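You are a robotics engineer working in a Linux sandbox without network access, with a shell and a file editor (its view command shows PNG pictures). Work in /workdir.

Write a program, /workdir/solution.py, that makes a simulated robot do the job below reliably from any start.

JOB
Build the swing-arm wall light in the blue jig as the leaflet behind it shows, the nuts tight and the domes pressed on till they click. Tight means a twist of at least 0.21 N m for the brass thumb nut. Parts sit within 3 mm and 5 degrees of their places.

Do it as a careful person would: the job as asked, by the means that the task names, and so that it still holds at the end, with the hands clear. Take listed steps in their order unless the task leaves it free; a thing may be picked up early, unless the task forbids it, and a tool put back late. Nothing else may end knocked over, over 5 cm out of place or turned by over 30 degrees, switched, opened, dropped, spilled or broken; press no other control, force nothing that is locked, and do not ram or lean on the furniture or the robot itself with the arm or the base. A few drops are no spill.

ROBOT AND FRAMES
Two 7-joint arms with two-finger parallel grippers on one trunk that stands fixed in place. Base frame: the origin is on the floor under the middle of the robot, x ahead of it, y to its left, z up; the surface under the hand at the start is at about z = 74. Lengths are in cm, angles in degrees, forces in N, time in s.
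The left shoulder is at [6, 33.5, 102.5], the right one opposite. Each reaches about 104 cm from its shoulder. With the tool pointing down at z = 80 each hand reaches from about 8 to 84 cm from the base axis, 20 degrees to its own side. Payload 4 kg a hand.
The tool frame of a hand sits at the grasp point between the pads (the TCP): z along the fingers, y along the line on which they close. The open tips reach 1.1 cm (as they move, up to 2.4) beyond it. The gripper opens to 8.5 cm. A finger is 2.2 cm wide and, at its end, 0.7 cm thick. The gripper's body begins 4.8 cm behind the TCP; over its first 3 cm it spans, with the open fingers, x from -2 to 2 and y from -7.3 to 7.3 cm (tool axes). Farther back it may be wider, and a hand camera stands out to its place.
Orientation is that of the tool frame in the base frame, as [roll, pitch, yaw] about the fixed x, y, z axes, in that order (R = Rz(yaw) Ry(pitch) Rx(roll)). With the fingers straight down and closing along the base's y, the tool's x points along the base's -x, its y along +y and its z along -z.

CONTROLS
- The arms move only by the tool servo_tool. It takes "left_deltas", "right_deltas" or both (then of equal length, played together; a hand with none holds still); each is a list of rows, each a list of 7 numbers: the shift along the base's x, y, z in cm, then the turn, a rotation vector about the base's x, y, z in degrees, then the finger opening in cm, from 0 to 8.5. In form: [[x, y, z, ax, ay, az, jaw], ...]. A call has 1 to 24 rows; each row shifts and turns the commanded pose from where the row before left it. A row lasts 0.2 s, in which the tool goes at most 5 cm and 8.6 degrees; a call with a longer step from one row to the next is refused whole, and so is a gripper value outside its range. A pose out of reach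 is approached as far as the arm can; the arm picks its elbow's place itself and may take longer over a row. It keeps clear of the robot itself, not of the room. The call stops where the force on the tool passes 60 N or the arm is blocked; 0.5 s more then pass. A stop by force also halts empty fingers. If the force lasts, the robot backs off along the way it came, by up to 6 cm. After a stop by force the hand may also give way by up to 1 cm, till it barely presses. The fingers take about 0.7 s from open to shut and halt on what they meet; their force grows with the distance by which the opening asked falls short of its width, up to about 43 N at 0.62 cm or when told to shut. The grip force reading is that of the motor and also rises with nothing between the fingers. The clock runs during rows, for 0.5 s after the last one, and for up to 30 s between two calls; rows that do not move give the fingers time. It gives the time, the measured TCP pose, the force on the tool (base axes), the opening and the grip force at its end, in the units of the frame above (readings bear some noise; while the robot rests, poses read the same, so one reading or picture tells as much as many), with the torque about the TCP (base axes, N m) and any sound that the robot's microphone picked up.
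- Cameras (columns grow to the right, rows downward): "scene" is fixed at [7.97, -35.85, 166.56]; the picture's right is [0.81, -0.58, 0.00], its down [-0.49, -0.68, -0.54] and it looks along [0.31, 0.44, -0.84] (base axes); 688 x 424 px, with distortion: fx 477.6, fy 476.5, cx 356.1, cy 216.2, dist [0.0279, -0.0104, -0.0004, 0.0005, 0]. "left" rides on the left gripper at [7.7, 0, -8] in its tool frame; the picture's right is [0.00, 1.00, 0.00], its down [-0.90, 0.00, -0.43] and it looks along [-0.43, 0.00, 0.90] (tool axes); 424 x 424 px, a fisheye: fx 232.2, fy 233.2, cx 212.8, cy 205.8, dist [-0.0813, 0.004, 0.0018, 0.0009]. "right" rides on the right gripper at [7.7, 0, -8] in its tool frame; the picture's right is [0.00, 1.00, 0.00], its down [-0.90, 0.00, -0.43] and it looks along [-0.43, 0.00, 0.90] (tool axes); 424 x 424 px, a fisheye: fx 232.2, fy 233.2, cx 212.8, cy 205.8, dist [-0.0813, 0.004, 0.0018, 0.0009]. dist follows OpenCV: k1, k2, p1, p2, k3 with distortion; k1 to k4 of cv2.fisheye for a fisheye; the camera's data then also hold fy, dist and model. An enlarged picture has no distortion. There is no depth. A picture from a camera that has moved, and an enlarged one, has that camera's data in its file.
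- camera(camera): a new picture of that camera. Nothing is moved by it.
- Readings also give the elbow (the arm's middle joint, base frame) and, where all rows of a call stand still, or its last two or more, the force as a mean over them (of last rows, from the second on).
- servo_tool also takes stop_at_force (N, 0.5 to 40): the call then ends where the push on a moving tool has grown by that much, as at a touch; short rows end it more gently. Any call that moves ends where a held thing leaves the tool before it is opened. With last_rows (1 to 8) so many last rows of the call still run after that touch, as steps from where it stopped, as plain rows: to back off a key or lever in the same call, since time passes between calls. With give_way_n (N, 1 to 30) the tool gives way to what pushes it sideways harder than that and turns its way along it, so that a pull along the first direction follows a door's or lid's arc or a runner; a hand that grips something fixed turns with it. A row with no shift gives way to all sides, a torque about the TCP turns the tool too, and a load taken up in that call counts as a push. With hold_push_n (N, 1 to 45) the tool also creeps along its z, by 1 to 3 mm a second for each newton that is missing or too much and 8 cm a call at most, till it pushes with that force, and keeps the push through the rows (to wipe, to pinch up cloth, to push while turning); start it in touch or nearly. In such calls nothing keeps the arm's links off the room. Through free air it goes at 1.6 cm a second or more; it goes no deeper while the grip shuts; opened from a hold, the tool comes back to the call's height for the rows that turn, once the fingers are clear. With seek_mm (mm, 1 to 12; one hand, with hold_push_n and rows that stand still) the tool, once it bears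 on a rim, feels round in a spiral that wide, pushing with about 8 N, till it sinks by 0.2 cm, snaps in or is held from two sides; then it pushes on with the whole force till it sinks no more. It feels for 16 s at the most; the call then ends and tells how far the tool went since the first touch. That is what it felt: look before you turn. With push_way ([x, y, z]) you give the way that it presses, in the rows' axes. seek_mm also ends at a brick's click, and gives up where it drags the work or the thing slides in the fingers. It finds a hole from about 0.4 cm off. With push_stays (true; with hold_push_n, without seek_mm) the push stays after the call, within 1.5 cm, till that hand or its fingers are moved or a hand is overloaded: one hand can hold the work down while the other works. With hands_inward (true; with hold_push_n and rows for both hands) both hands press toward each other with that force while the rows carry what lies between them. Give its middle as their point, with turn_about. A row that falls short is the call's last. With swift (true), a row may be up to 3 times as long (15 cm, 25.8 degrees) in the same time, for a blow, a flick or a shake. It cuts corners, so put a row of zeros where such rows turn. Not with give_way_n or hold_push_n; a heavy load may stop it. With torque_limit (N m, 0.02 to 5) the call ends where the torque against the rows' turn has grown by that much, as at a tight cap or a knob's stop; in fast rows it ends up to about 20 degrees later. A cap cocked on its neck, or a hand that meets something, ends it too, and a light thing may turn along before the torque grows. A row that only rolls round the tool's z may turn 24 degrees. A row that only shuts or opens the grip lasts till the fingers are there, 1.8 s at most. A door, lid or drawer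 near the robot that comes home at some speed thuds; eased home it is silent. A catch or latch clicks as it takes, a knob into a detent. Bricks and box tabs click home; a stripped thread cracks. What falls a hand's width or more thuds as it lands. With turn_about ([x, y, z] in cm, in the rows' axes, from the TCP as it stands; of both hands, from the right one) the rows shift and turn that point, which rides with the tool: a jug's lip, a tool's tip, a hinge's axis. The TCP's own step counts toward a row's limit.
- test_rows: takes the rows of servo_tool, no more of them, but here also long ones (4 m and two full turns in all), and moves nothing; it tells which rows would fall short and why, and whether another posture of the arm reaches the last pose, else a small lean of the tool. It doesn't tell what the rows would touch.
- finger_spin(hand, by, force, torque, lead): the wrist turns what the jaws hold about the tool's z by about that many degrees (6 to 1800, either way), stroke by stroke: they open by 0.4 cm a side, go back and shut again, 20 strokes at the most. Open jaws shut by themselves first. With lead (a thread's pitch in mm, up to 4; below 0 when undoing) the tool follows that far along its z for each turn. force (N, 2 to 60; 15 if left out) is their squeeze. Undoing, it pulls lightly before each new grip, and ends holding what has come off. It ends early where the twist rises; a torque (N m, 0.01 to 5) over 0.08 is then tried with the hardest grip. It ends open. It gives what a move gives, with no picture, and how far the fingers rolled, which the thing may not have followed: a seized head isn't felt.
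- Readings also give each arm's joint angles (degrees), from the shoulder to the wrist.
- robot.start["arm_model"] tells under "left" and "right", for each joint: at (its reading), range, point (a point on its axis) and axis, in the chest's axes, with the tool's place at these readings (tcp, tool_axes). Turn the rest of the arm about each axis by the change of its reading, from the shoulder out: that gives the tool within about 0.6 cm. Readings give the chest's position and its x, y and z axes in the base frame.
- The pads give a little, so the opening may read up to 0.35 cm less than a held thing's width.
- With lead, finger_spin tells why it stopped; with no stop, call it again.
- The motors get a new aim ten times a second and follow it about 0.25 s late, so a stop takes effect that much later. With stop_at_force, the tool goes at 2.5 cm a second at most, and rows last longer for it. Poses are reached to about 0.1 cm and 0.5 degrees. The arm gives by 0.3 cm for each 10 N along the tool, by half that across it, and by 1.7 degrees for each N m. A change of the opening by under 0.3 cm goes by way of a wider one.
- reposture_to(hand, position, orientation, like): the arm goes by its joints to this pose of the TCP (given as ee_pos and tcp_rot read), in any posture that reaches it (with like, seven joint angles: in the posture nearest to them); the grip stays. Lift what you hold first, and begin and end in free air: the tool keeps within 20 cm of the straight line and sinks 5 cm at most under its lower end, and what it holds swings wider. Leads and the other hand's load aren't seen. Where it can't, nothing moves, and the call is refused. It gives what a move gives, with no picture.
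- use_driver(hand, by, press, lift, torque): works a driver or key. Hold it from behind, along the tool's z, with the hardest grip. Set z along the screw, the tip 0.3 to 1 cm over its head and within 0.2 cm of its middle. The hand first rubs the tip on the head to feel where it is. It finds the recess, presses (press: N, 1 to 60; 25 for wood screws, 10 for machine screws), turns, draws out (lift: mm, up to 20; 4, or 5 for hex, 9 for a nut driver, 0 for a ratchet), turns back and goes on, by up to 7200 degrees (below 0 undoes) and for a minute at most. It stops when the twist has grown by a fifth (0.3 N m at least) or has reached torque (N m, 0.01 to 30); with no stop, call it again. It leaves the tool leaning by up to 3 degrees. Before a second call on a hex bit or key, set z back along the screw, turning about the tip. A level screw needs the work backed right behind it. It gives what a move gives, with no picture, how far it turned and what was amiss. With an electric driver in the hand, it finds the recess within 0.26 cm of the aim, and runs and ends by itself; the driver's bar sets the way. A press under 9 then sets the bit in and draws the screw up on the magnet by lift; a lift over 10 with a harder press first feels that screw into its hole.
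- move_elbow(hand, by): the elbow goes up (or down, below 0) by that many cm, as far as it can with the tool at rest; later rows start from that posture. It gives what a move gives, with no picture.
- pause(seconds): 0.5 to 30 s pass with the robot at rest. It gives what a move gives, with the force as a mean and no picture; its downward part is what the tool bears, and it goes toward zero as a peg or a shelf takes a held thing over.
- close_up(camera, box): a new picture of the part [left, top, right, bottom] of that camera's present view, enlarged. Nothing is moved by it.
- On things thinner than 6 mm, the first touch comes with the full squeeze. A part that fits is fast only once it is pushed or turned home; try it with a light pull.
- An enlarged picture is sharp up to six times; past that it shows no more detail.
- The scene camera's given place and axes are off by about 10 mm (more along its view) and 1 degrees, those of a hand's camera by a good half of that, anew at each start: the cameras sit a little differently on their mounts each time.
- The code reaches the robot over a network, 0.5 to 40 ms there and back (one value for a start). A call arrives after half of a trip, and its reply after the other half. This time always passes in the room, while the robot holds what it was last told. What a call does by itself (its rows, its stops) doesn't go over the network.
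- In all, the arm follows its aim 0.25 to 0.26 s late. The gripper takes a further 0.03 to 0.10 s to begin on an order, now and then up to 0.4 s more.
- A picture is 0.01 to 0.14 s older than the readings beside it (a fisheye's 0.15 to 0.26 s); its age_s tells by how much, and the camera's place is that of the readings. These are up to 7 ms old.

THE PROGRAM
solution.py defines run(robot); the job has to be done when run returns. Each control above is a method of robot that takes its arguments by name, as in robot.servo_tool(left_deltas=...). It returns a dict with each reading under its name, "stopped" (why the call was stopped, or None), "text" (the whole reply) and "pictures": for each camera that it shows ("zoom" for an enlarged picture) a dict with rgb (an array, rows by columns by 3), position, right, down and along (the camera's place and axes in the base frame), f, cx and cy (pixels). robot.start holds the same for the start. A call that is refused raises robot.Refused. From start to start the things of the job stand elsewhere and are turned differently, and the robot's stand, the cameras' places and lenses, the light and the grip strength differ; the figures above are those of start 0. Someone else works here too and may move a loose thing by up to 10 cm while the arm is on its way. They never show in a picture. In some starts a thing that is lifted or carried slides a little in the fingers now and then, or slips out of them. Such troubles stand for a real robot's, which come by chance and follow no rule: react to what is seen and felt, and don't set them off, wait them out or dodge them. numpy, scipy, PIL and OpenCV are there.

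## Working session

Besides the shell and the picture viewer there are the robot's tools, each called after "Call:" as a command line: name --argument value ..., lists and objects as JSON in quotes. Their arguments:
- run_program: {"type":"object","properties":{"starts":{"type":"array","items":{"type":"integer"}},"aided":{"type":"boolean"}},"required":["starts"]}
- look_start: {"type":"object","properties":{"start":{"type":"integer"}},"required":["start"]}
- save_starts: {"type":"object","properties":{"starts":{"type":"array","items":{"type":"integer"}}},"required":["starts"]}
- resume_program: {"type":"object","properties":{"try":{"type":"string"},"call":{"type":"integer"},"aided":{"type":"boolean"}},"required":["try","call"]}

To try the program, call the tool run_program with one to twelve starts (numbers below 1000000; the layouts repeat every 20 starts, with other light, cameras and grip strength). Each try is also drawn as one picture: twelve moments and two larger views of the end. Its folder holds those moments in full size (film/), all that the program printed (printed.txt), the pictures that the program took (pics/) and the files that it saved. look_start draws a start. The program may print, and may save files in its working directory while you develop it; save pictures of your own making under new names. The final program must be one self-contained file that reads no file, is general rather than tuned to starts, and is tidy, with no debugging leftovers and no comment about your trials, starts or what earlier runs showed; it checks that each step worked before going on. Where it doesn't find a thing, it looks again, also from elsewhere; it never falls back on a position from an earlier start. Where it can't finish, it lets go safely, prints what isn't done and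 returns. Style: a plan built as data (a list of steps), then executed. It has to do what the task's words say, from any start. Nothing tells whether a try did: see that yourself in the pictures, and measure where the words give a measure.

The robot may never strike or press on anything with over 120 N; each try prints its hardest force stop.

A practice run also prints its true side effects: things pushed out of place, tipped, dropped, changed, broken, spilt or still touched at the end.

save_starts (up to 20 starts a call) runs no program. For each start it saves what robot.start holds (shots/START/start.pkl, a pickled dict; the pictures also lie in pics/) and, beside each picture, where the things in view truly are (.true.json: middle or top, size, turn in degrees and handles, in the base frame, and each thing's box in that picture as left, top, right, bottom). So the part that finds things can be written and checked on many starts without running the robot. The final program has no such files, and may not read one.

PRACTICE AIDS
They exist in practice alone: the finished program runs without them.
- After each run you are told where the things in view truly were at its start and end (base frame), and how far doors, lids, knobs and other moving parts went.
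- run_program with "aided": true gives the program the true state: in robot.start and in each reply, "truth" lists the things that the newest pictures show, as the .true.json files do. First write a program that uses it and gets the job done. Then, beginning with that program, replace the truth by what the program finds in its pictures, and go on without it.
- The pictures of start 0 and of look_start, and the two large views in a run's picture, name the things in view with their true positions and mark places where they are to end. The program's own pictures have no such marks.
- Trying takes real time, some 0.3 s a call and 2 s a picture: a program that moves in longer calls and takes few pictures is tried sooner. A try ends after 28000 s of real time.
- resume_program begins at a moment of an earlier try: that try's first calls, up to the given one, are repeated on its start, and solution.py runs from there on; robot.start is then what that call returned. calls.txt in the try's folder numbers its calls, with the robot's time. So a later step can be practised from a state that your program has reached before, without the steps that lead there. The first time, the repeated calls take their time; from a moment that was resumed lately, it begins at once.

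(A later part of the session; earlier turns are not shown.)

```bash
cd /workdir && cat src/g_skills.py src/h_plan.py
```

```text
# ---------------------------------------------------------------- picking and placing

# How far above its final height a part may be let go.
PROUD = {"pivot": 0.25, "washer": 0.9, "nut": 1.3, "dome": 0.95, **dict.fromkeys(("arm", *SLOPES), 0.45)}
# Where a part is aimed at each try to put it in, in the jig's axes.
AIMS = [(0, 0), (0, 0), (0.14, 0), (-0.14, 0), (0, 0.16), (0, -0.16)]


def track(cell, part, views):
    """Measures a loose part's pose anew."""
    lean = 1.0 if part.kind in ROUND + ("arm",) and tilt(part.frame) < 5 else 4.0
    others = cell.around(part)
    part.frame = Part(part.kind, fit_part(views, part, (0.6, 0.6, 0.4, lean, lean, 6), (0.6, *FINE), others)).frame
    if part.kind in SLOPES:
        part.frame = fit_roll(views, part.frame)
    cell.level(part, views)
    part.quality = agreement(views[-1:], part.shape, part.frame, others)
    dbg("   track", views[-1].number, part.kind, part.middle, tilt(part.frame), heading(part.frame[:3, 0]), part.quality)  #D
    keep_fit(views[-1], part.kind, part.frame)  #D
    if part.quality < 0.45:
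        raise Trouble(f"the {part.kind} is not where it was")


def close_in(cell, choice):
    """Comes near the part in two steps, looking at each; tells whether the part lies as the choice had it."""
    part, hand, views = choice.part, choice.hand, []
    planned, back = part.frame @ choice.grip, pose(-(5.0 if part.kind == "pivot" else 3.2) * Z)
    dbg("PICK", part.kind, hand.name, part.middle, choice.cost, choice.opening, choice.site.point, *yaw_and_lean(choice.grip[:3, :3]), "lean %.0f" % lean_of(planned))  #D
    hand.jaw = WIDE_OPEN
    hand.travel(planned @ pose(-10 * Z))
    for margin in (1.5, 0.8):
        view = hand.picture(part.corners, margin)
        if view.unblocked(part.corners, cell.around(part)).mean() > 0.35:
            views.append(view)
            track(cell, part, views)
        change = inverse(planned) @ part.frame @ choice.grip
        if norm(change[:3, 3]) > 1.0 or norm(turn_vector(change[:3, :3])) > 12:
            dbg("   replan", change[:3, 3], turn_vector(change[:3, :3]))  #D
            hand.move(planned @ pose(-10 * Z))
            return False
        hand.jaw = choice.opening
        hand.move(part.frame @ choice.grip @ back, stride=3.0)
    hand.settle(part.frame @ choice.grip @ back, within=0.1)
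    return True


def take_hold(hand, part, site, tool):
    """Slides the open fingers round the part, up to that pose, and shuts them."""
    distance = hand.error(tool)[0] @ tool[:3, 2] + SCRAPE.get(part.kind, 0)
    if hand.feel(tool[:3, 2], distance, 5, stride=0.45) < distance - 0.35:
        raise Trouble(f"the fingers met something on their way round the {part.kind}")
    hand.set_jaw(0)
    dbg("   gripped", part.kind, hand.read("opening"), hand.read("grasp_force"), *hand.error(tool), hand.read("force"))  #D
    if abs(hand.read("opening") - site.width + 0.1) > 0.45:
        raise Trouble(f"the fingers did not close on the {part.kind}")
    hand.load, hand.site, hand.hold = part, site, inverse(hand.tool) @ part.frame
    hand.hold[1, 3] -= apply(hand.hold, site.point)[1]


def pick_up(cell, choice):
    part, hand, tool = choice.part, choice.hand, choice.part.frame @ choice.grip
    cell.setbacks.append((hand, tool, 3.0))
    take_hold(hand, part, choice.site, tool)
    cell.setbacks.pop()
    cell.loose.remove(part)
    hand.move(shifted(hand.aim, 2.0 * Z), stride=1.0)


def look_at_load(hand, also=np.empty((0, 3))):
    """Measures how the part sits in the fingers, even if it has slid or swung; gives a view that holds `also` too."""
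    part = hand.load
    for margin in (1.0, 3.0, 1.0):
        view = hand.picture(np.vstack([apply(hand.tool @ hand.hold, part.shape.corners), also]), margin)
        about, frame = view.tool @ pose(apply(hand.hold, hand.site.point)), view.tool @ hand.hold
        if margin > 1:
            starts = [nudged(about, [0, 0, slide, 0, swing, 0]) @ inverse(about) @ frame
                      for slide in (0, 0.9, 1.8) for swing in (0, -12, 12, -25, 25, -40, 40)]
            leeway, reaches = (0.6, 0.1, 0.6, 8, 10, 12), (1.2, 1.0, 0.8, 0.6, *FINE)
        else:
            starts = [frame @ pose(axes=axes) for axes in VAGUE_TURNS["pivot"][:None if part.kind == "pivot" else 1]]
            leeway, reaches = (0.5, 0.1, 0.4, 3, 4 if part.kind == "dome" else 8, 5), (0.5, *FINE)
        frame = best_fit([view], part.shape, starts, leeway, reaches, about)
        quality = agreement([view], part.shape, frame)
        change = inverse(about) @ frame @ inverse(hand.hold) @ inverse(view.tool) @ about  #D
        dbg("   held", view.number, part.kind, "moved", change[:3, 3], turn_vector(change[:3, :3]), quality)  #D
        keep_fit(view, part.kind, frame)  #D
        if quality > 0.6:
            hand.hold = inverse(view.tool) @ frame
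            view.blockers.append((part.shape, frame))
            if margin == 1 and quality > 0.68:
                return view
    if quality > 0.6:
        return view
    raise Trouble(f"the {part.kind} cannot be made out in the fingers")


def look_at_pivots(cell, slot, view):
    """Measures anew where the tips of the slot's pivots are, if they show well."""
    for pivot in (cell.placed[PIVOTS[pocket]] for pocket in slot.pockets):
        others = cell.around(pivot)
        frame = fit([view], pivot.shape, pivot.frame, (0.1, 0.1, 0.02, 0.8, 0.8, 2), (0.3, 0.2, 0.15, 0.1, 0.07),
                    pose(pivot.frame[:3, 3]), others)
        tip = apply(frame, (PIVOT_HEIGHT + 0.05) * Z)
        dbg("   pivot", view.number, tip[:2] - pivot.frame[:2, 3], tilt(frame), view.unblocked(tip[None], others)[0], agreement([view], pivot.shape, frame, others))  #D
        keep_fit(view, "pivot", frame)  #D
        if view.unblocked(tip[None], others)[0] and agreement([view], pivot.shape, frame, others) > 0.4:
            pivot.frame[:2, 3] = tip[:2]


def past_load(hand, tool, points):
    """A pose beside that one from which the camera sees the points past the fingers and their load."""
    def hidden(frame):
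        eye = apply(frame, CAMERA[:3, 3])
        return sum(np.isfinite(shape.hits(apply(inverse(at), eye), apply(inverse(at), points), 0.7)).any(0).sum()
                   for shape, at in ((gripper(hand.read("opening")), frame), (hand.load.shape, frame @ hand.hold)))
    steps = [(0, 0), (-1, 0), (-2, 0), (-3, 0), (0, 3.5), (0, -3.5), (0, 5), (0, -5)]
    frames = [shifted(tool, tool[:3, :2] @ step * [1, 1, 0]) for step in steps]
    return min(filter(hand.may_reach, frames), key=hidden, default=tool)


def best_seat(cell, hand, targets):
    """Of the poses in which the held part may end, the one that suits the hand best."""
    things = cell.things()

    def cost(seat):
        tool = seat @ inverse(hand.hold)
        return (strain(hand, tool) + norm(hand.error(tool)[1]) / 150
                + 5 * cramped(tool, hand.site.width, things))
    seat = min(targets, key=cost)
    if not np.isfinite(cost(seat)):
        raise Trouble(f"the {hand.load.kind}'s place is out of reach with this grip")
    return seat


def height_over(hand, seat):
    return (hand.tool @ hand.hold)[2, 3] - seat[2, 3]


def lower(hand, seat, force=6):
    """Lowers the held part toward the seat till it bears; tells how far above the seat it is then."""
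    hand.feel(-Z, height_over(hand, seat) + 0.25, force, stride=0.17)
    dbg("   lowered", hand.load.kind, "left", height_over(hand, seat), (hand.tool @ hand.hold)[:2, 3] - seat[:2, 3], hand.read("force"), hand.read("wrist_torque"))  #D
    return height_over(hand, seat)


def straighten(hand, seat):
    """Sets a part that binds on its way down level and central; a lamp or a bracket is rolled as the stud twists it."""
    look_at_load(hand)
    if hand.load.kind in SLOPES:
        hand.hold = hand.hold @ pose(axes=turn(-np.clip(60 * seat[:3, 0] @ hand.read("wrist_torque"), -3, 3) * X))
    hand.settle(shifted(seat, (height_over(hand, seat) + 0.15) * Z) @ inverse(hand.hold), within=0.1)


def insert(cell, hand, slot):
    """Brings the held part down into its slot; gives the pose that it has there."""
    entry = POCKET_RIM if slot.kind == "pivot" else PIVOTS["left"].height + PIVOT_HEIGHT
    rise = entry - slot.height - hand.load.shape.solids[0][:, 2].min()
    tips = apply(cell.jig, [(*POCKETS[pocket], entry) for pocket in slot.pockets])
    for aim in AIMS:
        above = shifted(best_seat(cell, hand, seats(cell, slot)), (rise + 3.5) * Z) @ inverse(hand.hold)
        hand.travel(above if slot.kind == "pivot" else past_load(hand, above, tips))
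        view = look_at_load(hand, np.vstack([tips, tips - 2 * Z]))
        if slot.kind != "pivot":
            look_at_pivots(cell, slot, view)
        seat = best_seat(cell, hand, seats(cell, slot))
        above = shifted(seat, cell.jig[:3, :2] @ aim + (rise + 0.3) * Z) @ inverse(hand.hold)
        hand.settle(above, heights=(2.0, 1.2, 0.6, 0.25, 0))
        height = lower(hand, seat)
        if PROUD[slot.kind] < height < rise - 0.15:
            straighten(hand, seat)
            height = lower(hand, seat, force=12)
        if slot.kind == "nut" and height < 0.45:
            hand.hold = hand.hold @ pose(axes=turn(180 * X))
            raise Trouble("the nut slides over the thread, so it is upside down")
        if height < PROUD[slot.kind]:
            return shifted(seat, height * Z) if slot.kind in ("nut", "dome") else seat
    raise Trouble(f"the {slot.kind} does not go down into its place")


def let_go(hand):
    """Opens the fingers a little and draws them back."""
    hand.load = None
    hand.set_jaw(hand.read("opening") + 1.1)
    hand.move(shifted(hand.aim, -5.5 * hand.aim[:3, 2]), stride=2.0)


def confirm(cell, slot, part, view):
    """Tells whether the view shows the part in the slot, and notes it down if so."""
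    others, proud = cell.around(part), PROUD[slot.kind]
    seat = shifted(part.frame, (cell.jig[2, 3] + slot.height - part.frame[2, 3]) * Z)
    leeway = (0.3, 0.3, 0.02, 0.1, 0.1, 3) if slot.kind == "pivot" else (0.1, 0.1, 0.3, 1, 1, 2)
    starts = [shifted(seat, rise * Z) for rise in np.arange(0, proud - 0.1, 0.4)]
    frame = best_fit([view], part.shape, starts, leeway, FINE, pose(seat[:3, 3]), others)
    quality, needed = agreement([view], part.shape, frame, others), 0.66 if slot.kind == "pivot" else 0.45
    if slot.kind == "dome":
        nut = next(nut for other, nut in cell.placed.items() if (other.kind, other.pockets) == ("nut", slot.pockets))
        needed = max(needed, agreement([view], nut.shape, nut.frame))
    dbg("   confirm", view.number, *slot[:2], frame[:3, 3] - seat[:3, 3], turn_vector(frame[:3, :3] @ seat[:3, :3].T), quality, needed)  #D
    keep_fit(view, part.kind, frame)  #D
    if quality < needed or not -0.4 < frame[2, 3] - seat[2, 3] < proud or tilt(frame) > 5:
        return False
    if slot.kind not in ("nut", "dome"):
        frame[2, 3] = seat[2, 3]
    part.frame, cell.placed[slot] = frame, part
    if slot.kind not in ("pivot", "dome"):
        look_at_pivots(cell, slot, view)
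    return True


def build_in(cell, hand, slot):
    part, clicks = hand.load, cell.clicks
    dbg("STEP", *slot)  #D
    part.frame = felt = insert(cell, hand, slot)
    part.fast = slot.kind == "dome" and cell.clicks > clicks
    let_go(hand)
    if not confirm(cell, slot, part, hand.picture(part.corners)):
        raise Trouble(f"the {slot.kind} is not seen in its place")
    part.frame[2, 3] = felt[2, 3]


def put_down(hand, target):
    dbg("PUT DOWN", hand.load.kind, apply(target, hand.load.shape.middle), "tilt %.0f" % tilt(target))  #D
    hand.travel(shifted(target, 2.0 * Z) @ inverse(hand.hold))
    lower(hand, target)
    let_go(hand)


def next_move(cell, slot):
    """The next grip toward filling the slot, and whether it leads right there.

    What lies on the jig comes first; where the fingers have no room at a part, its neighbours are moved."""
    spares = [part for part in cell.loose if part.kind == slot.kind]
    fallen = sorted((part for part in cell.loose if part.quality > SURE and cell.over_jig(part.corners)),
                    key=lambda part: -part.middle[2])
    near = [part for part in cell.loose
            if part not in spares and any(part.gap(spare.corners).min() < 2.5 for spare in spares)]
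    for parts in [*([part] for part in fallen), spares, near]:
        wanted = [part for part in parts if part in spares]
        if choice := choose(cell, ways_to_grip(cell, wanted, [SITES[slot.kind]]), seats(cell, slot)):
            return choice, True
        for part in parts:
            later = next(other for other in SLOTS if other.kind == part.kind and other not in cell.placed)
            if choice := next(relays(cell, part, seats(cell, later), on_plate=bool(wanted)), None):
                return choice, False
    raise Trouble(f"no {slot.kind} is seen that can be gripped and brought to its place")


def put_on(cell, slot):
    """Fills the slot; a part that lies awkwardly or in the way is first set down on a free spot."""
    cell.setbacks = [setback for setback in cell.setbacks if np.isfinite(setback[2])]
    for _ in range(12):
        choice, direct = next_move(cell, slot)
        if in_reach(cell, choice) and close_in(cell, choice):
            pick_up(cell, choice)
            if direct:
                return build_in(cell, choice.hand, slot)
            if from_below(choice.grip):
                free_hand(cell, choice.hand)
            else:
                put_down(choice.hand, choice.target)
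            cell.survey()
    raise Trouble(f"the {slot.kind} does not come to lie so that it can be gripped")


# ---------------------------------------------------------------- tightening and pressing

STROKE = 155


def upright(hand, place, wrist=0.0):
    return pose(place, tool_axes(hand.easy_yaw(place) + wrist))


def hand_for(cell, place):
    """The hand that works best, fingers down, at that place; the other one is taken out of its way."""
    hand = min(cell.hands, key=lambda hand: strain(hand, upright(hand, place)) + norm(hand.aim[:3, 3] - place) / 30)
    cell.make_room_for(hand)
    return hand


def twist_home(cell, hand):
    """Turns the nut with a firm twist; should the fingers slip before that, a lesser one still proves it tight."""
    for by, torque in ((360, 0.3), (360, 0.27), (120, 0.24), (180, 0.22)):
        hand.roll(60)
        reply = cell.call("finger_spin", hand=hand.name, by=by, torque=torque, lead=10 * NUT_LEAD)
        dbg("   spin", torque, notes(reply))  #D
        hand.aim = hand.tool
        if "twist" in reply["text"] and "torque asked for" in reply["text"]:
            return True
    return False


def tighten(cell, slot):
    """Runs the nut down with a light grip, which slips before the thread can suffer, then tries it for tightness."""
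    nut, grip = cell.placed[slot], SITES["nut"]
    lowest = seats(cell, slot)[0][:3, 3] + (tip_depth(grip.width) - grip.overlaps[0]) * Z
    height = nut.frame[2, 3] - cell.jig[2, 3] - slot.height
    hand = hand_for(cell, lowest)
    hand.jaw = grip.width + 0.9
    hand.travel(upright(hand, lowest + (height + 3) * Z, hand.wrist_turn(hand.aim)))
    for _ in range(int(height / NUT_LEAD * 360 / (2 * STROKE)) + 7):
        hand.roll(STROKE)
        hand.settle(upright(hand, lowest + max(height, 0) * Z, STROKE), within=0.15)
        hand.set_jaw(grip.width - 0.25)
        stop = hand.roll(-STROKE, torque_limit=0.1)
        dbg("   stroke", height, hand.tool[:3, 3] - lowest, hand.read("opening"), hand.read("grasp_force"), hand.read("wrist_torque"), hand.read("joint angles"))  #D
        hand.set_jaw(grip.width + 0.9)
        height -= NUT_LEAD * (STROKE - hand.wrist_turn(hand.aim)) / 360
        if (stop or height < -0.2) and twist_home(cell, hand):
            break
    else:
        raise Trouble("the nut does not come tight")
    hand.move(shifted(hand.aim, 5 * Z), stride=2.0)
    if not confirm(cell, slot, nut, hand.picture(nut.corners)) or nut.frame[2, 3] - cell.jig[2, 3] > slot.height + 0.55:
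        raise Trouble("the nut is not seen down on the eye")
    nut.fast = True


def press(cell, slot):
    """Pushes on the dome with the shut fingertips till it clicks."""
    dome = cell.placed[slot]
    home = seats(cell, slot)[0][:3, 3] + (DOME_HEIGHT + tip_depth(0)) * Z
    hand, clicks = hand_for(cell, home), cell.clicks
    hand.travel(upright(hand, home + 4 * Z, hand.wrist_turn(hand.aim)))
    hand.set_jaw(0)
    hand.settle(upright(hand, home + 1.5 * Z, hand.wrist_turn(hand.aim)), within=0.1)
    for force in (15, 30):
        if cell.clicks == clicks:
            hand.feel(-Z, 3.0, force, stride=0.2)
    height = hand.tool[2, 3] - home[2]
    dbg("   pressed", height, cell.clicks - clicks)  #D
    hand.move(shifted(hand.aim, 5 * Z), stride=2.0)
    hand.set_jaw(WIDE_OPEN)
    if height < -0.5 or not confirm(cell, slot, dome, hand.picture(dome.corners)):
        del cell.placed[slot]
        raise Trouble("the dome is not on the nut")
    if cell.clicks == clicks and abs(height) > 0.25:
        raise Trouble("the dome does not click on")
    dome.fast = True


# ---------------------------------------------------------------- after trouble


def hand_over(cell, giver):
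    """Passes a part that is held from below to the other hand; the hands face each other, their fingers crossed."""
    part, taker, site = giver.load, cell.other(giver), SITES[giver.load.kind]
    meeting = pose((42, 0, cell.jig[2, 3] + 21), turn(turn_onto(Z, taker.side * Y)))
    pairs = [(frame @ inverse(giver.hold), grip, frame @ grip) for axes in turns((Z, ANY_SPIN))
             for frame in [meeting @ pose(axes=axes)] for grip, _ in grips_at(site)]
    give, grip, _ = min((pair for pair in pairs if abs(pair[0][:3, 1] @ pair[2][:3, 1]) < 0.14),
                        key=lambda pair: max(abs(giver.wrist_turn(pair[0])), abs(taker.wrist_turn(pair[2])))
                        - 90 * min(pair[0][2, 0], pair[2][2, 0], 0))
    dbg("HAND OVER", part.kind, giver.name, giver.wrist_turn(give), taker.wrist_turn(give @ giver.hold @ grip))  #D
    for hand in cell.hands:
        cell.park(hand)
    giver.travel(give)
    look_at_load(giver)
    part.frame = giver.tool @ giver.hold
    tool = part.frame @ grip
    taker.jaw = site.width + 1.6
    taker.travel(tool @ pose(-12 * Z))
    taker.settle(tool @ pose(-3.2 * Z), within=0.1)
    take_hold(taker, part, site, tool)
    let_go(giver)
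    taker.move(taker.aim @ pose(-5 * Z), stride=2.0)
    cell.park(giver)


def free_hand(cell, hand):
    """Sets down what is still held, the right way up, and lifts the fingers out from among the parts."""
    if hand.load and from_below(inverse(hand.hold)):
        try:
            hand_over(cell, hand)
        except Trouble as why:
            print(f"turn a part over: {why}")
            let_go(cell.other(hand) if hand.load else hand)
        hand = hand if hand.load else cell.other(hand)
        cell.make_room_for(hand)
    if part := hand.load:
        part.frame = hand.tool @ hand.hold
        held = Choice(0, part, hand, hand.site, inverse(hand.hold))
        rests = free_rests(cell, part, on_plate=False)
        choices = (set_down_at(cell, held, rest, most_tilt) for most_tilt in (SELF_RIGHTING, 180) for rest in rests)
        choice = next((choice for choice in itertools.islice(filter(None, choices), 20)
                       if hand.can_go(shifted(choice.target, 8 * Z) @ held.grip, choice.target @ held.grip)), None)
        if choice:
            return put_down(hand, choice.target)
        hand.feel(-Z, part.middle[2] - cell.jig[2, 3] + BOARD_HEIGHT, 6)
    if hand.aim[2, 3] < cell.jig[2, 3] + CLEAR_HEIGHT + 3 or part:
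        let_go(hand)


def take_stock(cell, begun):
    """Looks, from several sides if need be, at each begun slot that no later part covers; then for the loose parts."""
    for hand in cell.hands:
        free_hand(cell, hand)
    for index, slot in reversed(list(enumerate(SLOTS))):
        part = cell.placed.get(slot) or Part(slot.kind, seats(cell, slot)[0])
        covered = any(later in cell.placed and set(later.pockets) & set(slot.pockets) for later in SLOTS[index + 1:])
        if slot in begun and not (covered or part.fast):
            hand = hand_for(cell, part.middle)
            views = (hand.look_from(hand.viewpoint(part.middle, 16 + part.shape.radius, wrist * hand.side), part.corners)
                     for wrist in (-70, 20, 110))
            if not any(confirm(cell, slot, part, view) for view in views):
                cell.placed.pop(slot, None)
    cell.survey()


# ---------------------------------------------------------------- the plan, as on the leaflet

Slot = namedtuple("Slot", "kind pockets height")
Step = namedtuple("Step", "action slot")
PIVOTS = {pocket: Slot("pivot", (pocket,), 2.68) for pocket in ("right", "left", "middle")}
PLAN = [
    *(Step(put_on, slot) for slot in PIVOTS.values()),
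    Step(put_on, Slot("arm", ("left", "middle"), 4.18)),
    Step(put_on, Slot("lamp", ("right",), 4.18)),
    *(Step(put_on, Slot("washer", (pocket,), 5.28)) for pocket in PIVOTS),
    Step(put_on, Slot("bracket", ("left",), 6.38)),
    Step(put_on, Slot("arm", ("right", "middle"), 6.38)),
    *(Step(action, Slot("nut", (pocket,), 7.93)) for pocket in PIVOTS for action in (put_on, tighten)),
    *(Step(action, Slot("dome", (pocket,), 7.49)) for pocket in PIVOTS for action in (put_on, press)),
]
SLOTS = list(dict.fromkeys(step.slot for step in PLAN))
TRIES_PER_STEP, MOST_SECONDS = 7, 6000
MOST_SECONDS = 2500  #D


def steps_left(cell):
    return [step for step in PLAN
            if step.slot not in cell.placed or (step.action is not put_on and not cell.placed[step.slot].fast)]


def work(cell):
    failures, unsure = Counter(), False
    while (steps := steps_left(cell)) and failures[steps[0]] < TRIES_PER_STEP and cell.reading["time"] < MOST_SECONDS:
        step = steps[0]
        save_state(cell)  #D
        try:
            if unsure:
                take_stock(cell, {*cell.placed, *(failed.slot for failed in failures)})
            else:
                step.action(cell, step.slot)
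            unsure = False
        except Trouble as why:
            print(f"{describe(step)}: {why}")
            dbg("TROUBLE", describe(step), why)  #D
            failures[step] += 1
            unsure = True


def describe(step):
    return f"{step.action.__name__.replace('_', ' ')} the {step.slot.kind} ({' and '.join(step.slot.pockets)})"


def run(robot):
    cell = Cell(robot)
    try:
        cell.find_jig()
        cell.calibrate()
        cell.survey()
        work(cell)
    except Trouble as why:
        print(why)
    for action, hand in itertools.product((free_hand, Cell.park), cell.hands):
        with contextlib.suppress(Trouble):
            action(cell, hand)
    for step in steps_left(cell):
        print("not done:", describe(step))
```

```bash
cd /workdir && cat src/b_pictures.py src/c_finder.py
```

```text
# ---------------------------------------------------------------- pictures and edge fitting

WAYS = 12


def ramp(value, none, full):
    return np.clip((value - none) / (full - none), 0, 1)


class View:
    """A picture with its camera; the hand knows that camera's offset from its given place, and its colour cast."""

    def __init__(self, picture, hand):
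        self.given = pose(picture["position"], Rotation.from_matrix(
            np.c_[picture["right"], picture["down"], picture["along"]]).as_matrix())
        self.hand = hand
        self.focal = np.array([picture["f"], picture.get("fy", picture["f"])])
        self.centre = np.array([picture["cx"], picture["cy"]])
        self.fisheye = picture["dist"] if picture.get("model") == "fisheye" else None
        self.rgb = picture["rgb"]
        self.size = np.array(self.rgb.shape[1::-1])
        self.lab = cv2.cvtColor(cv2.GaussianBlur(self.rgb.astype(np.float32) / 255, (0, 0), 0.7), cv2.COLOR_RGB2Lab)
        self.blockers, self.maps = [], {}

    @property
    def frame(self):
        return nudged(self.given, self.hand.mount)

    @property
    def eye(self):
        return self.frame[:3, 3]

    def project(self, points):
        local = apply(inverse(self.frame), points)
        if self.fisheye is None:
            return local[..., :2] / np.maximum(local[..., 2:], 1e-3) * self.focal + self.centre
        off = np.arctan2(norm(local[..., :2]), local[..., 2])
        bent = off * np.polyval([*self.fisheye[::-1], 1], off ** 2)
        return unit(local[..., :2]) * bent[..., None] * self.focal + self.centre

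    def inside(self, pixels, margin=3):
        result = ((pixels > margin) & (pixels < self.size - 1 - margin)).all(-1)
        if self.fisheye is not None:
            result &= norm(pixels - self.centre) < 0.92 * self.focal[0] - margin
        return result

    def sample(self, pixels):
        maps = pixels.reshape(len(pixels), -1, 2).astype(np.float32)
        colours = cv2.remap(self.lab, maps, None, cv2.INTER_LINEAR, borderMode=cv2.BORDER_REPLICATE)
        return colours.reshape(*pixels.shape[:-1], 3)

    def scale(self, point):
        """Pixels for each cm at that point."""
        sight = point - self.eye
        slant = 1.0 if self.fisheye is not None else max(unit(sight) @ self.given[:3, 2], 0.5)
        return self.focal[0] / norm(sight) / slant ** 1.5

    def edge_maps(self, spread=1):
        """For each of a few directions: how clearly an edge faces that way within spread pixels of each pixel."""
        if spread not in self.maps:
            du, dv = (cv2.Sobel(self.lab, -1, *order, scale=1 / 8) * np.float32([1, 1.5, 1.5])
                      for order in ((1, 0), (0, 1)))
            uu, vv, uv = (du * du).sum(2), (dv * dv).sum(2), (du * dv).sum(2)
            change, way = np.sqrt(np.hypot(uu - vv, 2 * uv)), 0.5 * np.arctan2(2 * uv, uu - vv)
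            clear = np.clip((change - 0.7 * cv2.blur(change, (7, 7)) - 0.3) / 1.5, 0, 1)
            patch = cv2.getStructuringElement(cv2.MORPH_ELLIPSE, (2 * spread + 1, 2 * spread + 1))
            maps = [clear * np.clip(2.2 * np.cos(2 * (way - k * np.pi / WAYS)) - 1.1, 0, 1) for k in range(WAYS)]
            self.maps[spread] = np.array([cv2.GaussianBlur(cv2.dilate(m, patch), (0, 0), 0.6 * spread) for m in maps])
        return self.maps[spread]

    def colour_maps(self):
        """How well each pixel suits black, brass, red or any colour. Glare makes black grey and brass white."""
        smooth = cv2.GaussianBlur(self.rgb.astype(np.float32), (0, 0), 0.8)
        rgb = np.log((smooth + 4) / (self.hand.wood + 4))
        light, red, yellow = rgb[..., 1], rgb[..., 0] - rgb[..., 1] + 0.16, rgb[..., 1] - rgb[..., 2] + 0.26
        black = np.maximum(ramp(light, -0.7, -1.1), 0.8 * ramp(np.hypot(red, yellow), 0.17, 0.09))
        glare = np.maximum(ramp(light, 0.2, 0.4), ramp(smooth[..., 1], 238, 250))
        brass = np.maximum(ramp(yellow, 0.33, 0.48), 0.8 * glare)
        return np.float32([black * ramp(yellow, 0.5, 0.35), brass, ramp(red, 0.35, 0.55), np.full_like(red, 0.7)])

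    def unexplained(self, colour, things):
        """How well each pixel suits that colour, leaving out where these things show it."""
        result = self.colour_maps[colour].copy()
        for shape, frame in things:
            for solid in itertools.compress(shape.solids, np.equal(shape.colours, colour)):
                outline = cv2.convexHull(np.clip(self.project(apply(frame, solid)), -2000, 2000).astype(np.int32))
                cv2.polylines(cv2.fillConvexPoly(result, outline, 0), [outline], True, 0, 3)
        return result

    def unblocked(self, points, others=()):
        free = np.ones(len(points), bool)
        for shape, frame in [*self.blockers, *others]:
            back = inverse(frame)
            free &= shape.hits(apply(back, self.eye), apply(back, points), 0.03).min(0) > 0.995
        return free


Edges = namedtuple("Edges", "index points normals pixels strength")


def find_edges(view, shape, frame, reach, others=()):
    """Looks within reach (cm) across each of the shape's edges for the change of colour that belongs to it."""
    index = shape.edges_seen_from(apply(inverse(frame), view.eye))
    points = apply(frame, shape.points[index])
    pixels = view.project(points)
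    along = view.project(apply(frame, shape.points[index] + 0.01 * shape.tangents[index])) - pixels
    scale = view.scale(frame[:3, 3])
    keep = view.inside(pixels) & view.unblocked(points, others) & (norm(along) > 0.002 * scale)
    if keep.sum() < 6:
        return None
    index, pixels, along = index[keep], pixels[keep], unit(along[keep])
    normals = along[:, ::-1] * [1, -1]
    width = max(reach * scale, 2.0)
    stride = max(width / 14, 0.6)
    count = int(width / stride) + 2
    steps = np.arange(-count, count + 1) * stride
    run = np.linspace(-1, 1, 5) * np.clip(0.09 * scale, 1.0, 4.0)
    colours = view.sample(pixels[:, None, None] + steps[:, None, None] * normals[:, None, None]
                          + run[:, None] * along[:, None, None]) * [1, 1.5, 1.5]
    across = (colours[:, 2:] - colours[:, :-2]).mean(2)
    change = norm(across) / (2 * min(stride, 1.0))
    peak = (change[:, 1:-1] >= change[:, :-2]) & (change[:, 1:-1] > change[:, 2:])
    worth = peak * np.sqrt(change[:, 1:-1]) * np.exp(-0.7 * (steps[2:-2] / width) ** 2)
    best, rows = worth.argmax(1) + 1, np.arange(len(index))
    before, top, after = change[rows, best - 1], change[rows, best], change[rows, best + 1]
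    fine = np.clip(0.5 * (after - before) / np.maximum(2 * top - before - after, 1e-6), -0.5, 0.5)
    offsets = steps[best + 1] + fine * stride
    strength = np.clip((top - 0.6) / 2.0, 0, 1) * (worth.max(1) > 0)
    return Edges(index, shape.points[index], normals, pixels + offsets[:, None] * normals, strength)


def misfit(view, edges, frame):
    """How far (cm) each edge point of the shape at that pose lies from the edge found for it."""
    errors = ((view.project(apply(frame, edges.points)) - edges.pixels) * edges.normals).sum(1)
    return errors / view.scale(frame[:3, 3])


def solve(errors_of, weights, stiffness, offset, tolerance):
    """One robust Gauss-Newton step; stiffness pulls offset + step toward zero."""
    errors = errors_of(np.zeros(len(stiffness)))
    slopes = np.array([errors_of(step) - errors for step in 1e-3 * np.eye(len(stiffness))]).T / 1e-3
    step = np.zeros(len(stiffness))
    for _ in range(5):
        trust = weights / (1 + ((errors + slopes @ step) / tolerance) ** 2) ** 2 / tolerance ** 2
        step = -np.linalg.solve((slopes.T * trust) @ slopes + np.diag(stiffness),
                                (slopes.T * trust) @ errors + stiffness * offset)
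    return step


def match_patch(view, shape, frame, reach, centre, radius):
    """Where that point of the shape shows: the one shift, within reach (cm), that best suits the edges round it."""
    index = shape.edges_seen_from(apply(inverse(frame), view.eye))
    index = index[norm(shape.points[index] - centre) < radius]
    pixels = view.project(apply(frame, shape.points[index]))
    along = view.project(apply(frame, shape.points[index] + 0.01 * shape.tangents[index])) - pixels
    span = int(reach * view.scale(apply(frame, centre)))
    maps = np.pad(view.edge_maps(), ((0, 0), (span, span), (span, span)))
    total = np.zeros((2 * span + 1, 2 * span + 1), np.float32)
    seen = view.inside(pixels)
    for (u, v), way in zip(pixels[seen].round().astype(int), edge_ways(along[seen])):
        total += maps[way, v:v + 2 * span + 1, u:u + 2 * span + 1]
    pixel = view.project(apply(frame, centre)) + np.unravel_index(total.argmax(), total.shape)[::-1] - span
    return Edges([0, 1], np.array([centre, centre]), np.eye(2), np.array([pixel, pixel]), np.full(2, seen.mean()))


def edge_ways(along):
    return np.round(np.arctan2(along[..., 0], -along[..., 1]) / np.pi * WAYS).astype(int) % WAYS


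# ---------------------------------------------------------------- finding the parts


class Part:
    def __init__(self, kind, frame, quality=1.0):
        if kind not in ("pivot", "dome") and frame[2, 2] < -0.15:
            frame = frame @ pose(axes=turn(180 * X))
        self.kind, self.shape, self.frame, self.quality = kind, SHAPES[kind], frame, quality
        self.fast = False

    @property
    def middle(self):
        return apply(self.frame, self.shape.middle)

    @property
    def corners(self):
        return apply(self.frame, self.shape.corners)

    def gap(self, points):
        return self.shape.gap(apply(inverse(self.frame), points))

    def claims(self, other, views):
        """Whether the other could only be a second reading of this thing."""
        if norm(self.middle - other.middle) > self.shape.radius + other.shape.radius + 3:
            return False
        inner = apply(inverse(self.frame) @ other.frame, other.shape.inner[::5])
        if (self.shape.gap(inner) < 0.05).mean() > 0.12:
            return True
        alike = np.isin(self.shape.colours, other.shape.colours)
        shares = [np.isfinite(self.shape.hits(apply(inverse(self.frame), view.eye), inner)[alike]).any(0).mean()
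                  for view in views if view.inside(view.project(other.middle))]
        return other.quality < 0.7 and max(shares, default=0) > 0.35


def turns(*about):
    """Every product of the listed turns, each given as (axis, angles); the last is made first."""
    return [functools.reduce(np.matmul, chain)
            for chain in itertools.product(*([turn(angle * axis) for angle in angles] for axis, angles in about))]


# How the parts lie as a rule, and how else they may lie after a fall.
USUAL_RESTS = {
    "pivot": turns((Z, range(0, 180, 20))) + turns((Z, range(0, 360, 20)), (Y, [24]), (Z, range(0, 180, 45)))
    + turns((Z, range(0, 360, 15)), (Y, [105]), (Z, [0, 90])),
    "washer": turns((Y, [0])) + turns((Z, range(0, 360, 45)), (Y, [25])),
    "nut": turns((Y, [0])) + turns((Z, range(0, 360, 45)), (Y, [30])) + turns((Z, range(0, 180, 20)), (Y, [90])),
    "dome": turns((Y, [0, 180])) + turns((Z, range(0, 360, 45)), (Y, [22])),
    "arm": turns((Z, range(0, 360, 5))),
    **{kind: turns((Z, range(0, 360, 10)), (Y, [slope]), (X, [0, 45, -45])) for kind, slope in SLOPES.items()},
}
ODD_RESTS = {
    "pivot": turns((Z, range(0, 360, 15)), (Y, range(0, 121, 20)), (Z, [0, 90])),
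    **dict.fromkeys(("washer", "nut"), turns((Y, [0])) + turns((Z, range(0, 360, 30)), (Y, range(15, 91, 15)))),
    "dome": turns((Y, [0, 180])) + turns((Z, range(0, 360, 30)), (Y, range(20, 180, 20))),
    "arm": turns((Z, range(0, 360, 5)), (Y, [-18, -6, 6, 18]), (X, [-25, 0, 25])),
    **dict.fromkeys(SLOPES, turns((Z, range(0, 360, 10)), (Y, range(-50, 51, 20)), (X, [0, 70]))
                    + turns((Z, range(0, 180, 20)), (Y, [90]))),
}


def likelihood(kind, upright):
    """How usual it is for such a part to rest with this cosine of tilt."""
    usual = np.cos(np.radians(40 if kind in ("pivot", "lamp", "bracket") else 8))
    return np.where((upright if kind in ("pivot", "dome") else np.abs(upright)) > usual, 1.0, 0.8)


@functools.lru_cache(maxsize=None)
def template(shape, direction, count=56):
    index = shape.edges_seen_from(10.0 * np.array(direction))
    return index[np.linspace(0, len(index) - 1, count).round().astype(int)]


def sightings(view, kind, rests, places, known):
    """The likeliest rough poses of that kind of part, resting in one of these ways on one of the places."""
    shape, rests = SHAPES[kind], np.array(rests)
    offsets = -rests @ shape.middle
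    offsets[:, 2] = -(rests @ shape.corners.T)[:, 2].min(1)
    pixels = view.project(places + Z)
    places, pixels = places[view.inside(pixels)], pixels[view.inside(pixels)].round().astype(int)
    if not len(places):
        return []
    scale = view.scale(places.mean(0))
    width = int(2 * min(shape.radius, 4) * scale)
    nearby = cv2.blur(view.unexplained(shape.colours[0], known), (width, width))
    places = places[nearby[pixels[:, 1], pixels[:, 0]] > 0.1]
    places = places[view.unblocked(places)]
    cues = np.concatenate([view.edge_maps(int(np.clip(0.3 * scale, 2, 9))), view.colour_maps])
    cues = np.pad(cues, ((0, 0), (1, 1), (1, 1)), constant_values=0.35)
    lens = np.array([[view.focal[0], 0, view.centre[0] + 1.5], [0, view.focal[1], view.centre[1] + 1.5], [0, 0, 1]])
    lens, eye = lens @ view.frame[:3, :3].T, view.eye
    found = []
    tiles = np.floor(places[:, :2] / 7)
    for tile in np.unique(tiles, axis=0):
        here = places[(tiles == tile).all(1)]
        index = np.array([template(shape, tuple(way)) for way in np.round(4 * unit(eye - here.mean(0)) @ rests)])
        edge, inner, ahead = (np.einsum("oij,okj->oki", rests, points[index]) + offsets[:, None]
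                              for points in (shape.points, shape.inner, shape.points + 0.01 * shape.tangents))
        ways = edge_ways(view.project(ahead + here.mean(0)) - view.project(edge + here.mean(0)))

        def support(points, layers):
            u, v, depth = (np.float32(points @ row)[..., None] + np.float32((here - eye) @ row) for row in lens)
            u, v = (np.clip(w / depth, 0, size + 1).astype(np.int32) for w, size in zip((u, v), view.size))
            return cues[layers[..., None], v, u].mean(1)

        scores = support(edge, ways) * (0.25 + 0.75 * support(inner[:, ::3], WAYS + shape.colour[index[:, ::3]]))
        scores *= likelihood(kind, rests[:, 2, 2])[:, None]
        found += [(scores[rest, spot], rest, here[spot]) for spot, rest in enumerate(scores.argmax(0))]
    best = []
    for score, rest, place in sorted(found, key=lambda entry: -entry[0])[:400]:
        if score > 0.36 and len(best) < 6 and all(norm(place - other) > 1.6 for _, other in best):
            best.append((Part(kind, pose(place + offsets[rest], rests[rest]), score), place))
    return [part for part, _ in best]


def fit(views, shape, frame, leeway, reaches, about=None, others=()):
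    """The pose at which the shape's edges best meet those in the views.

    leeway tells how far it is likely to be shifted along, and turned about, the axes of the frame `about`."""
    about = pose(apply(frame, shape.middle)) if about is None else about
    held, total = inverse(about) @ frame, np.zeros(6)
    for reach in reaches:
        frame = nudged(about, total) @ held
        found = [(view, edges) for view in views if (edges := find_edges(view, shape, frame, reach, others))]
        if not found:
            break
        weights = np.concatenate([edges.strength * min(16 / len(edges.index), 0.4) for _, edges in found])
        total = total + solve(
            lambda step: np.concatenate([misfit(view, edges, nudged(about, total + step) @ held)
                                         for view, edges in found]),
            weights, 1 / np.square(leeway), total, max(reach / 2.5, 0.03))
    return nudged(about, total) @ held


def agreement(views, shape, frame, others=(), share=0.15):
    """From 0 to 1: how much of the shape's edges and colours the views confirm, if enough of it is in sight."""
    edge, colour, count, best_share = 0.0, 0.0, 0, 0.0
    for view in views:
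        slack = 0.05 + 0.7 / view.scale(frame[:3, 3])
        edges = find_edges(view, shape, frame, 2 * slack, others)
        if edges is None:
            continue
        u, v = np.clip(view.project(apply(frame, shape.inner[edges.index])), 0, view.size - 1).astype(int).T
        met = edges.strength * ramp(np.abs(misfit(view, edges, frame)), 1.6 * slack, 0.6 * slack)
        facing = (edges.normals @ lathe([(0, 1)], sides=16)[:8, :2].T) ** 4 + 0.01
        edge += len(met) * np.sqrt(met.mean() * (met @ facing / facing.sum(0)).min())
        colour += view.colour_maps[shape.colour[edges.index], v, u].sum()
        count += len(edges.index)
        best_share = max(best_share, len(edges.index) / len(shape.edges_seen_from(apply(inverse(frame), view.eye))))
    return count and edge / count * ramp(colour / count, -0.2, 0.65) * ramp(best_share, share / 5, share)


COARSE, FINE = (0.7, 0.5, 0.35, 0.25), (0.4, 0.25, 0.15, 0.1, 0.07)


# Little of the outline tells how a pivot is spun, or how a lamp or a bracket is rolled, so fits start from several turns.
VAGUE_TURNS = {"pivot": turns((Z, [0, 30, -30, 60, -60, 90])),
               **dict.fromkeys(SLOPES, turns((X, [0, 30, -30, 60, -60, 90])))}


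def best_fit(views, shape, starts, leeway, reaches, about=None, others=()):
    frames = [fit(views, shape, start, leeway, reaches, about, others) for start in starts]
    return max(frames, key=lambda frame: agreement(views, shape, frame, others)) if frames[1:] else frames[0]


def fit_part(views, part, leeway, reaches, others):
    starts = [part.frame @ pose(axes=axes) for axes in VAGUE_TURNS.get(part.kind, [np.eye(3)])]
    frame = best_fit(views, part.shape, starts, leeway, reaches, others=others)
    if part.kind == "dome" and frame[2, 2] > 0:
        # From above, only its socket tells a dome on its back from an upright one.
        on_back = fit(views, part.shape, frame @ pose(1.2 * Z, turn(180 * X)), leeway, FINE, others=others)
        return on_back if agreement(views, SOCKET, on_back, others) > 0.6 else frame
    return frame


def fit_roll(views, frame):
    """The pose of a lamp or a bracket, rolled about its length till its eye best meets the views."""
    rolls = np.arange(-14.0, 15.0)
    scores = np.full(len(rolls), 1e-6)
    for view, (index, roll) in itertools.product(views, enumerate(rolls)):
        rolled, slack = frame @ pose(axes=turn(roll * X)), 0.03 + 0.5 / view.scale(frame[:3, 3])
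        if edges := find_edges(view, EYE, rolled, 2.5 * slack):
            scores[index] += edges.strength @ np.exp(-(misfit(view, edges, rolled) / slack) ** 2)
    return frame @ pose(axes=turn(np.average(rolls, weights=np.exp(25 * scores / scores.max())) * X))


def find_parts(views, rests, layers, known):
    """Readings of parts, other than the known ones, that lie on one of the layers; the first layer is the ground."""
    ground, others = cKDTree(layers[0][:, :2]), [(part.shape, part.frame) for part in known]

    def sunk(shape, frame):
        points = apply(frame, shape.inner[::4])
        return max(np.percentile(layers[0][ground.query(points[:, :2])[1], 2] - points[:, 2], 90), 0)

    rough = [(part, view) for view, kind, places in itertools.product(views, rests, layers)
             for part in sightings(view, kind, rests[kind], places, others)]
    fitted = []
    for part, view in sorted(rough, key=lambda entry: -entry[0].quality)[:250]:
        if any(done.quality > 0.75 and done.claims(part, [view]) for done in [*known, *fitted]):
            continue
        lean = 2 if part.kind in ROUND and abs(part.frame[2, 2]) > 0.99 else 12
        leeway = (1.5, 1.5, 0.8, lean, lean, 15)
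        frame = fit([view], part.shape, part.frame, leeway, COARSE, others=others)
        if agreement([view], part.shape, frame, others, 0.5) < 0.35:
            continue
        sight = unit(part.middle - view.eye)
        part.frame = max((shifted(frame, depth * sight) for depth in np.arange(-1.5, 1.6, 0.5)),
                         key=lambda frame: closeness(views, part.shape, frame) - 3 * sunk(part.shape, frame))
        frame = fit_part(views, part, leeway, (0.5, *FINE), others)
        quality = agreement(views, part.shape, frame, others, 0.5) * likelihood(part.kind, frame[2, 2])
        fitted.append(Part(part.kind, frame, quality))
    return fitted


def distinct(readings, views, known):
    """The best reading of each thing; the surest first."""
    kept = []
    for part in sorted(readings, key=lambda part: -part.quality):
        if part.quality > 0.4 and not any(other.claims(part, views) for other in [*known, *kept]):
            kept.append(part)
    return kept


def closeness(views, shape, frame):
    """How near the shape's edges lie to edges in the views."""
    total = 0.0
    for view in views:
        index = template(shape, tuple(np.round(4 * unit(apply(inverse(frame), view.eye)))))
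        pixels = view.project(apply(frame, shape.points[index]))
        ways = edge_ways(view.project(apply(frame, shape.points[index] + 0.01 * shape.tangents[index])) - pixels)
        u, v = np.clip(pixels, 0, view.size - 1).round().astype(int).T
        total += np.where(view.inside(pixels), view.edge_maps(2)[ways, v, u], 0.4).mean()
    return total
```

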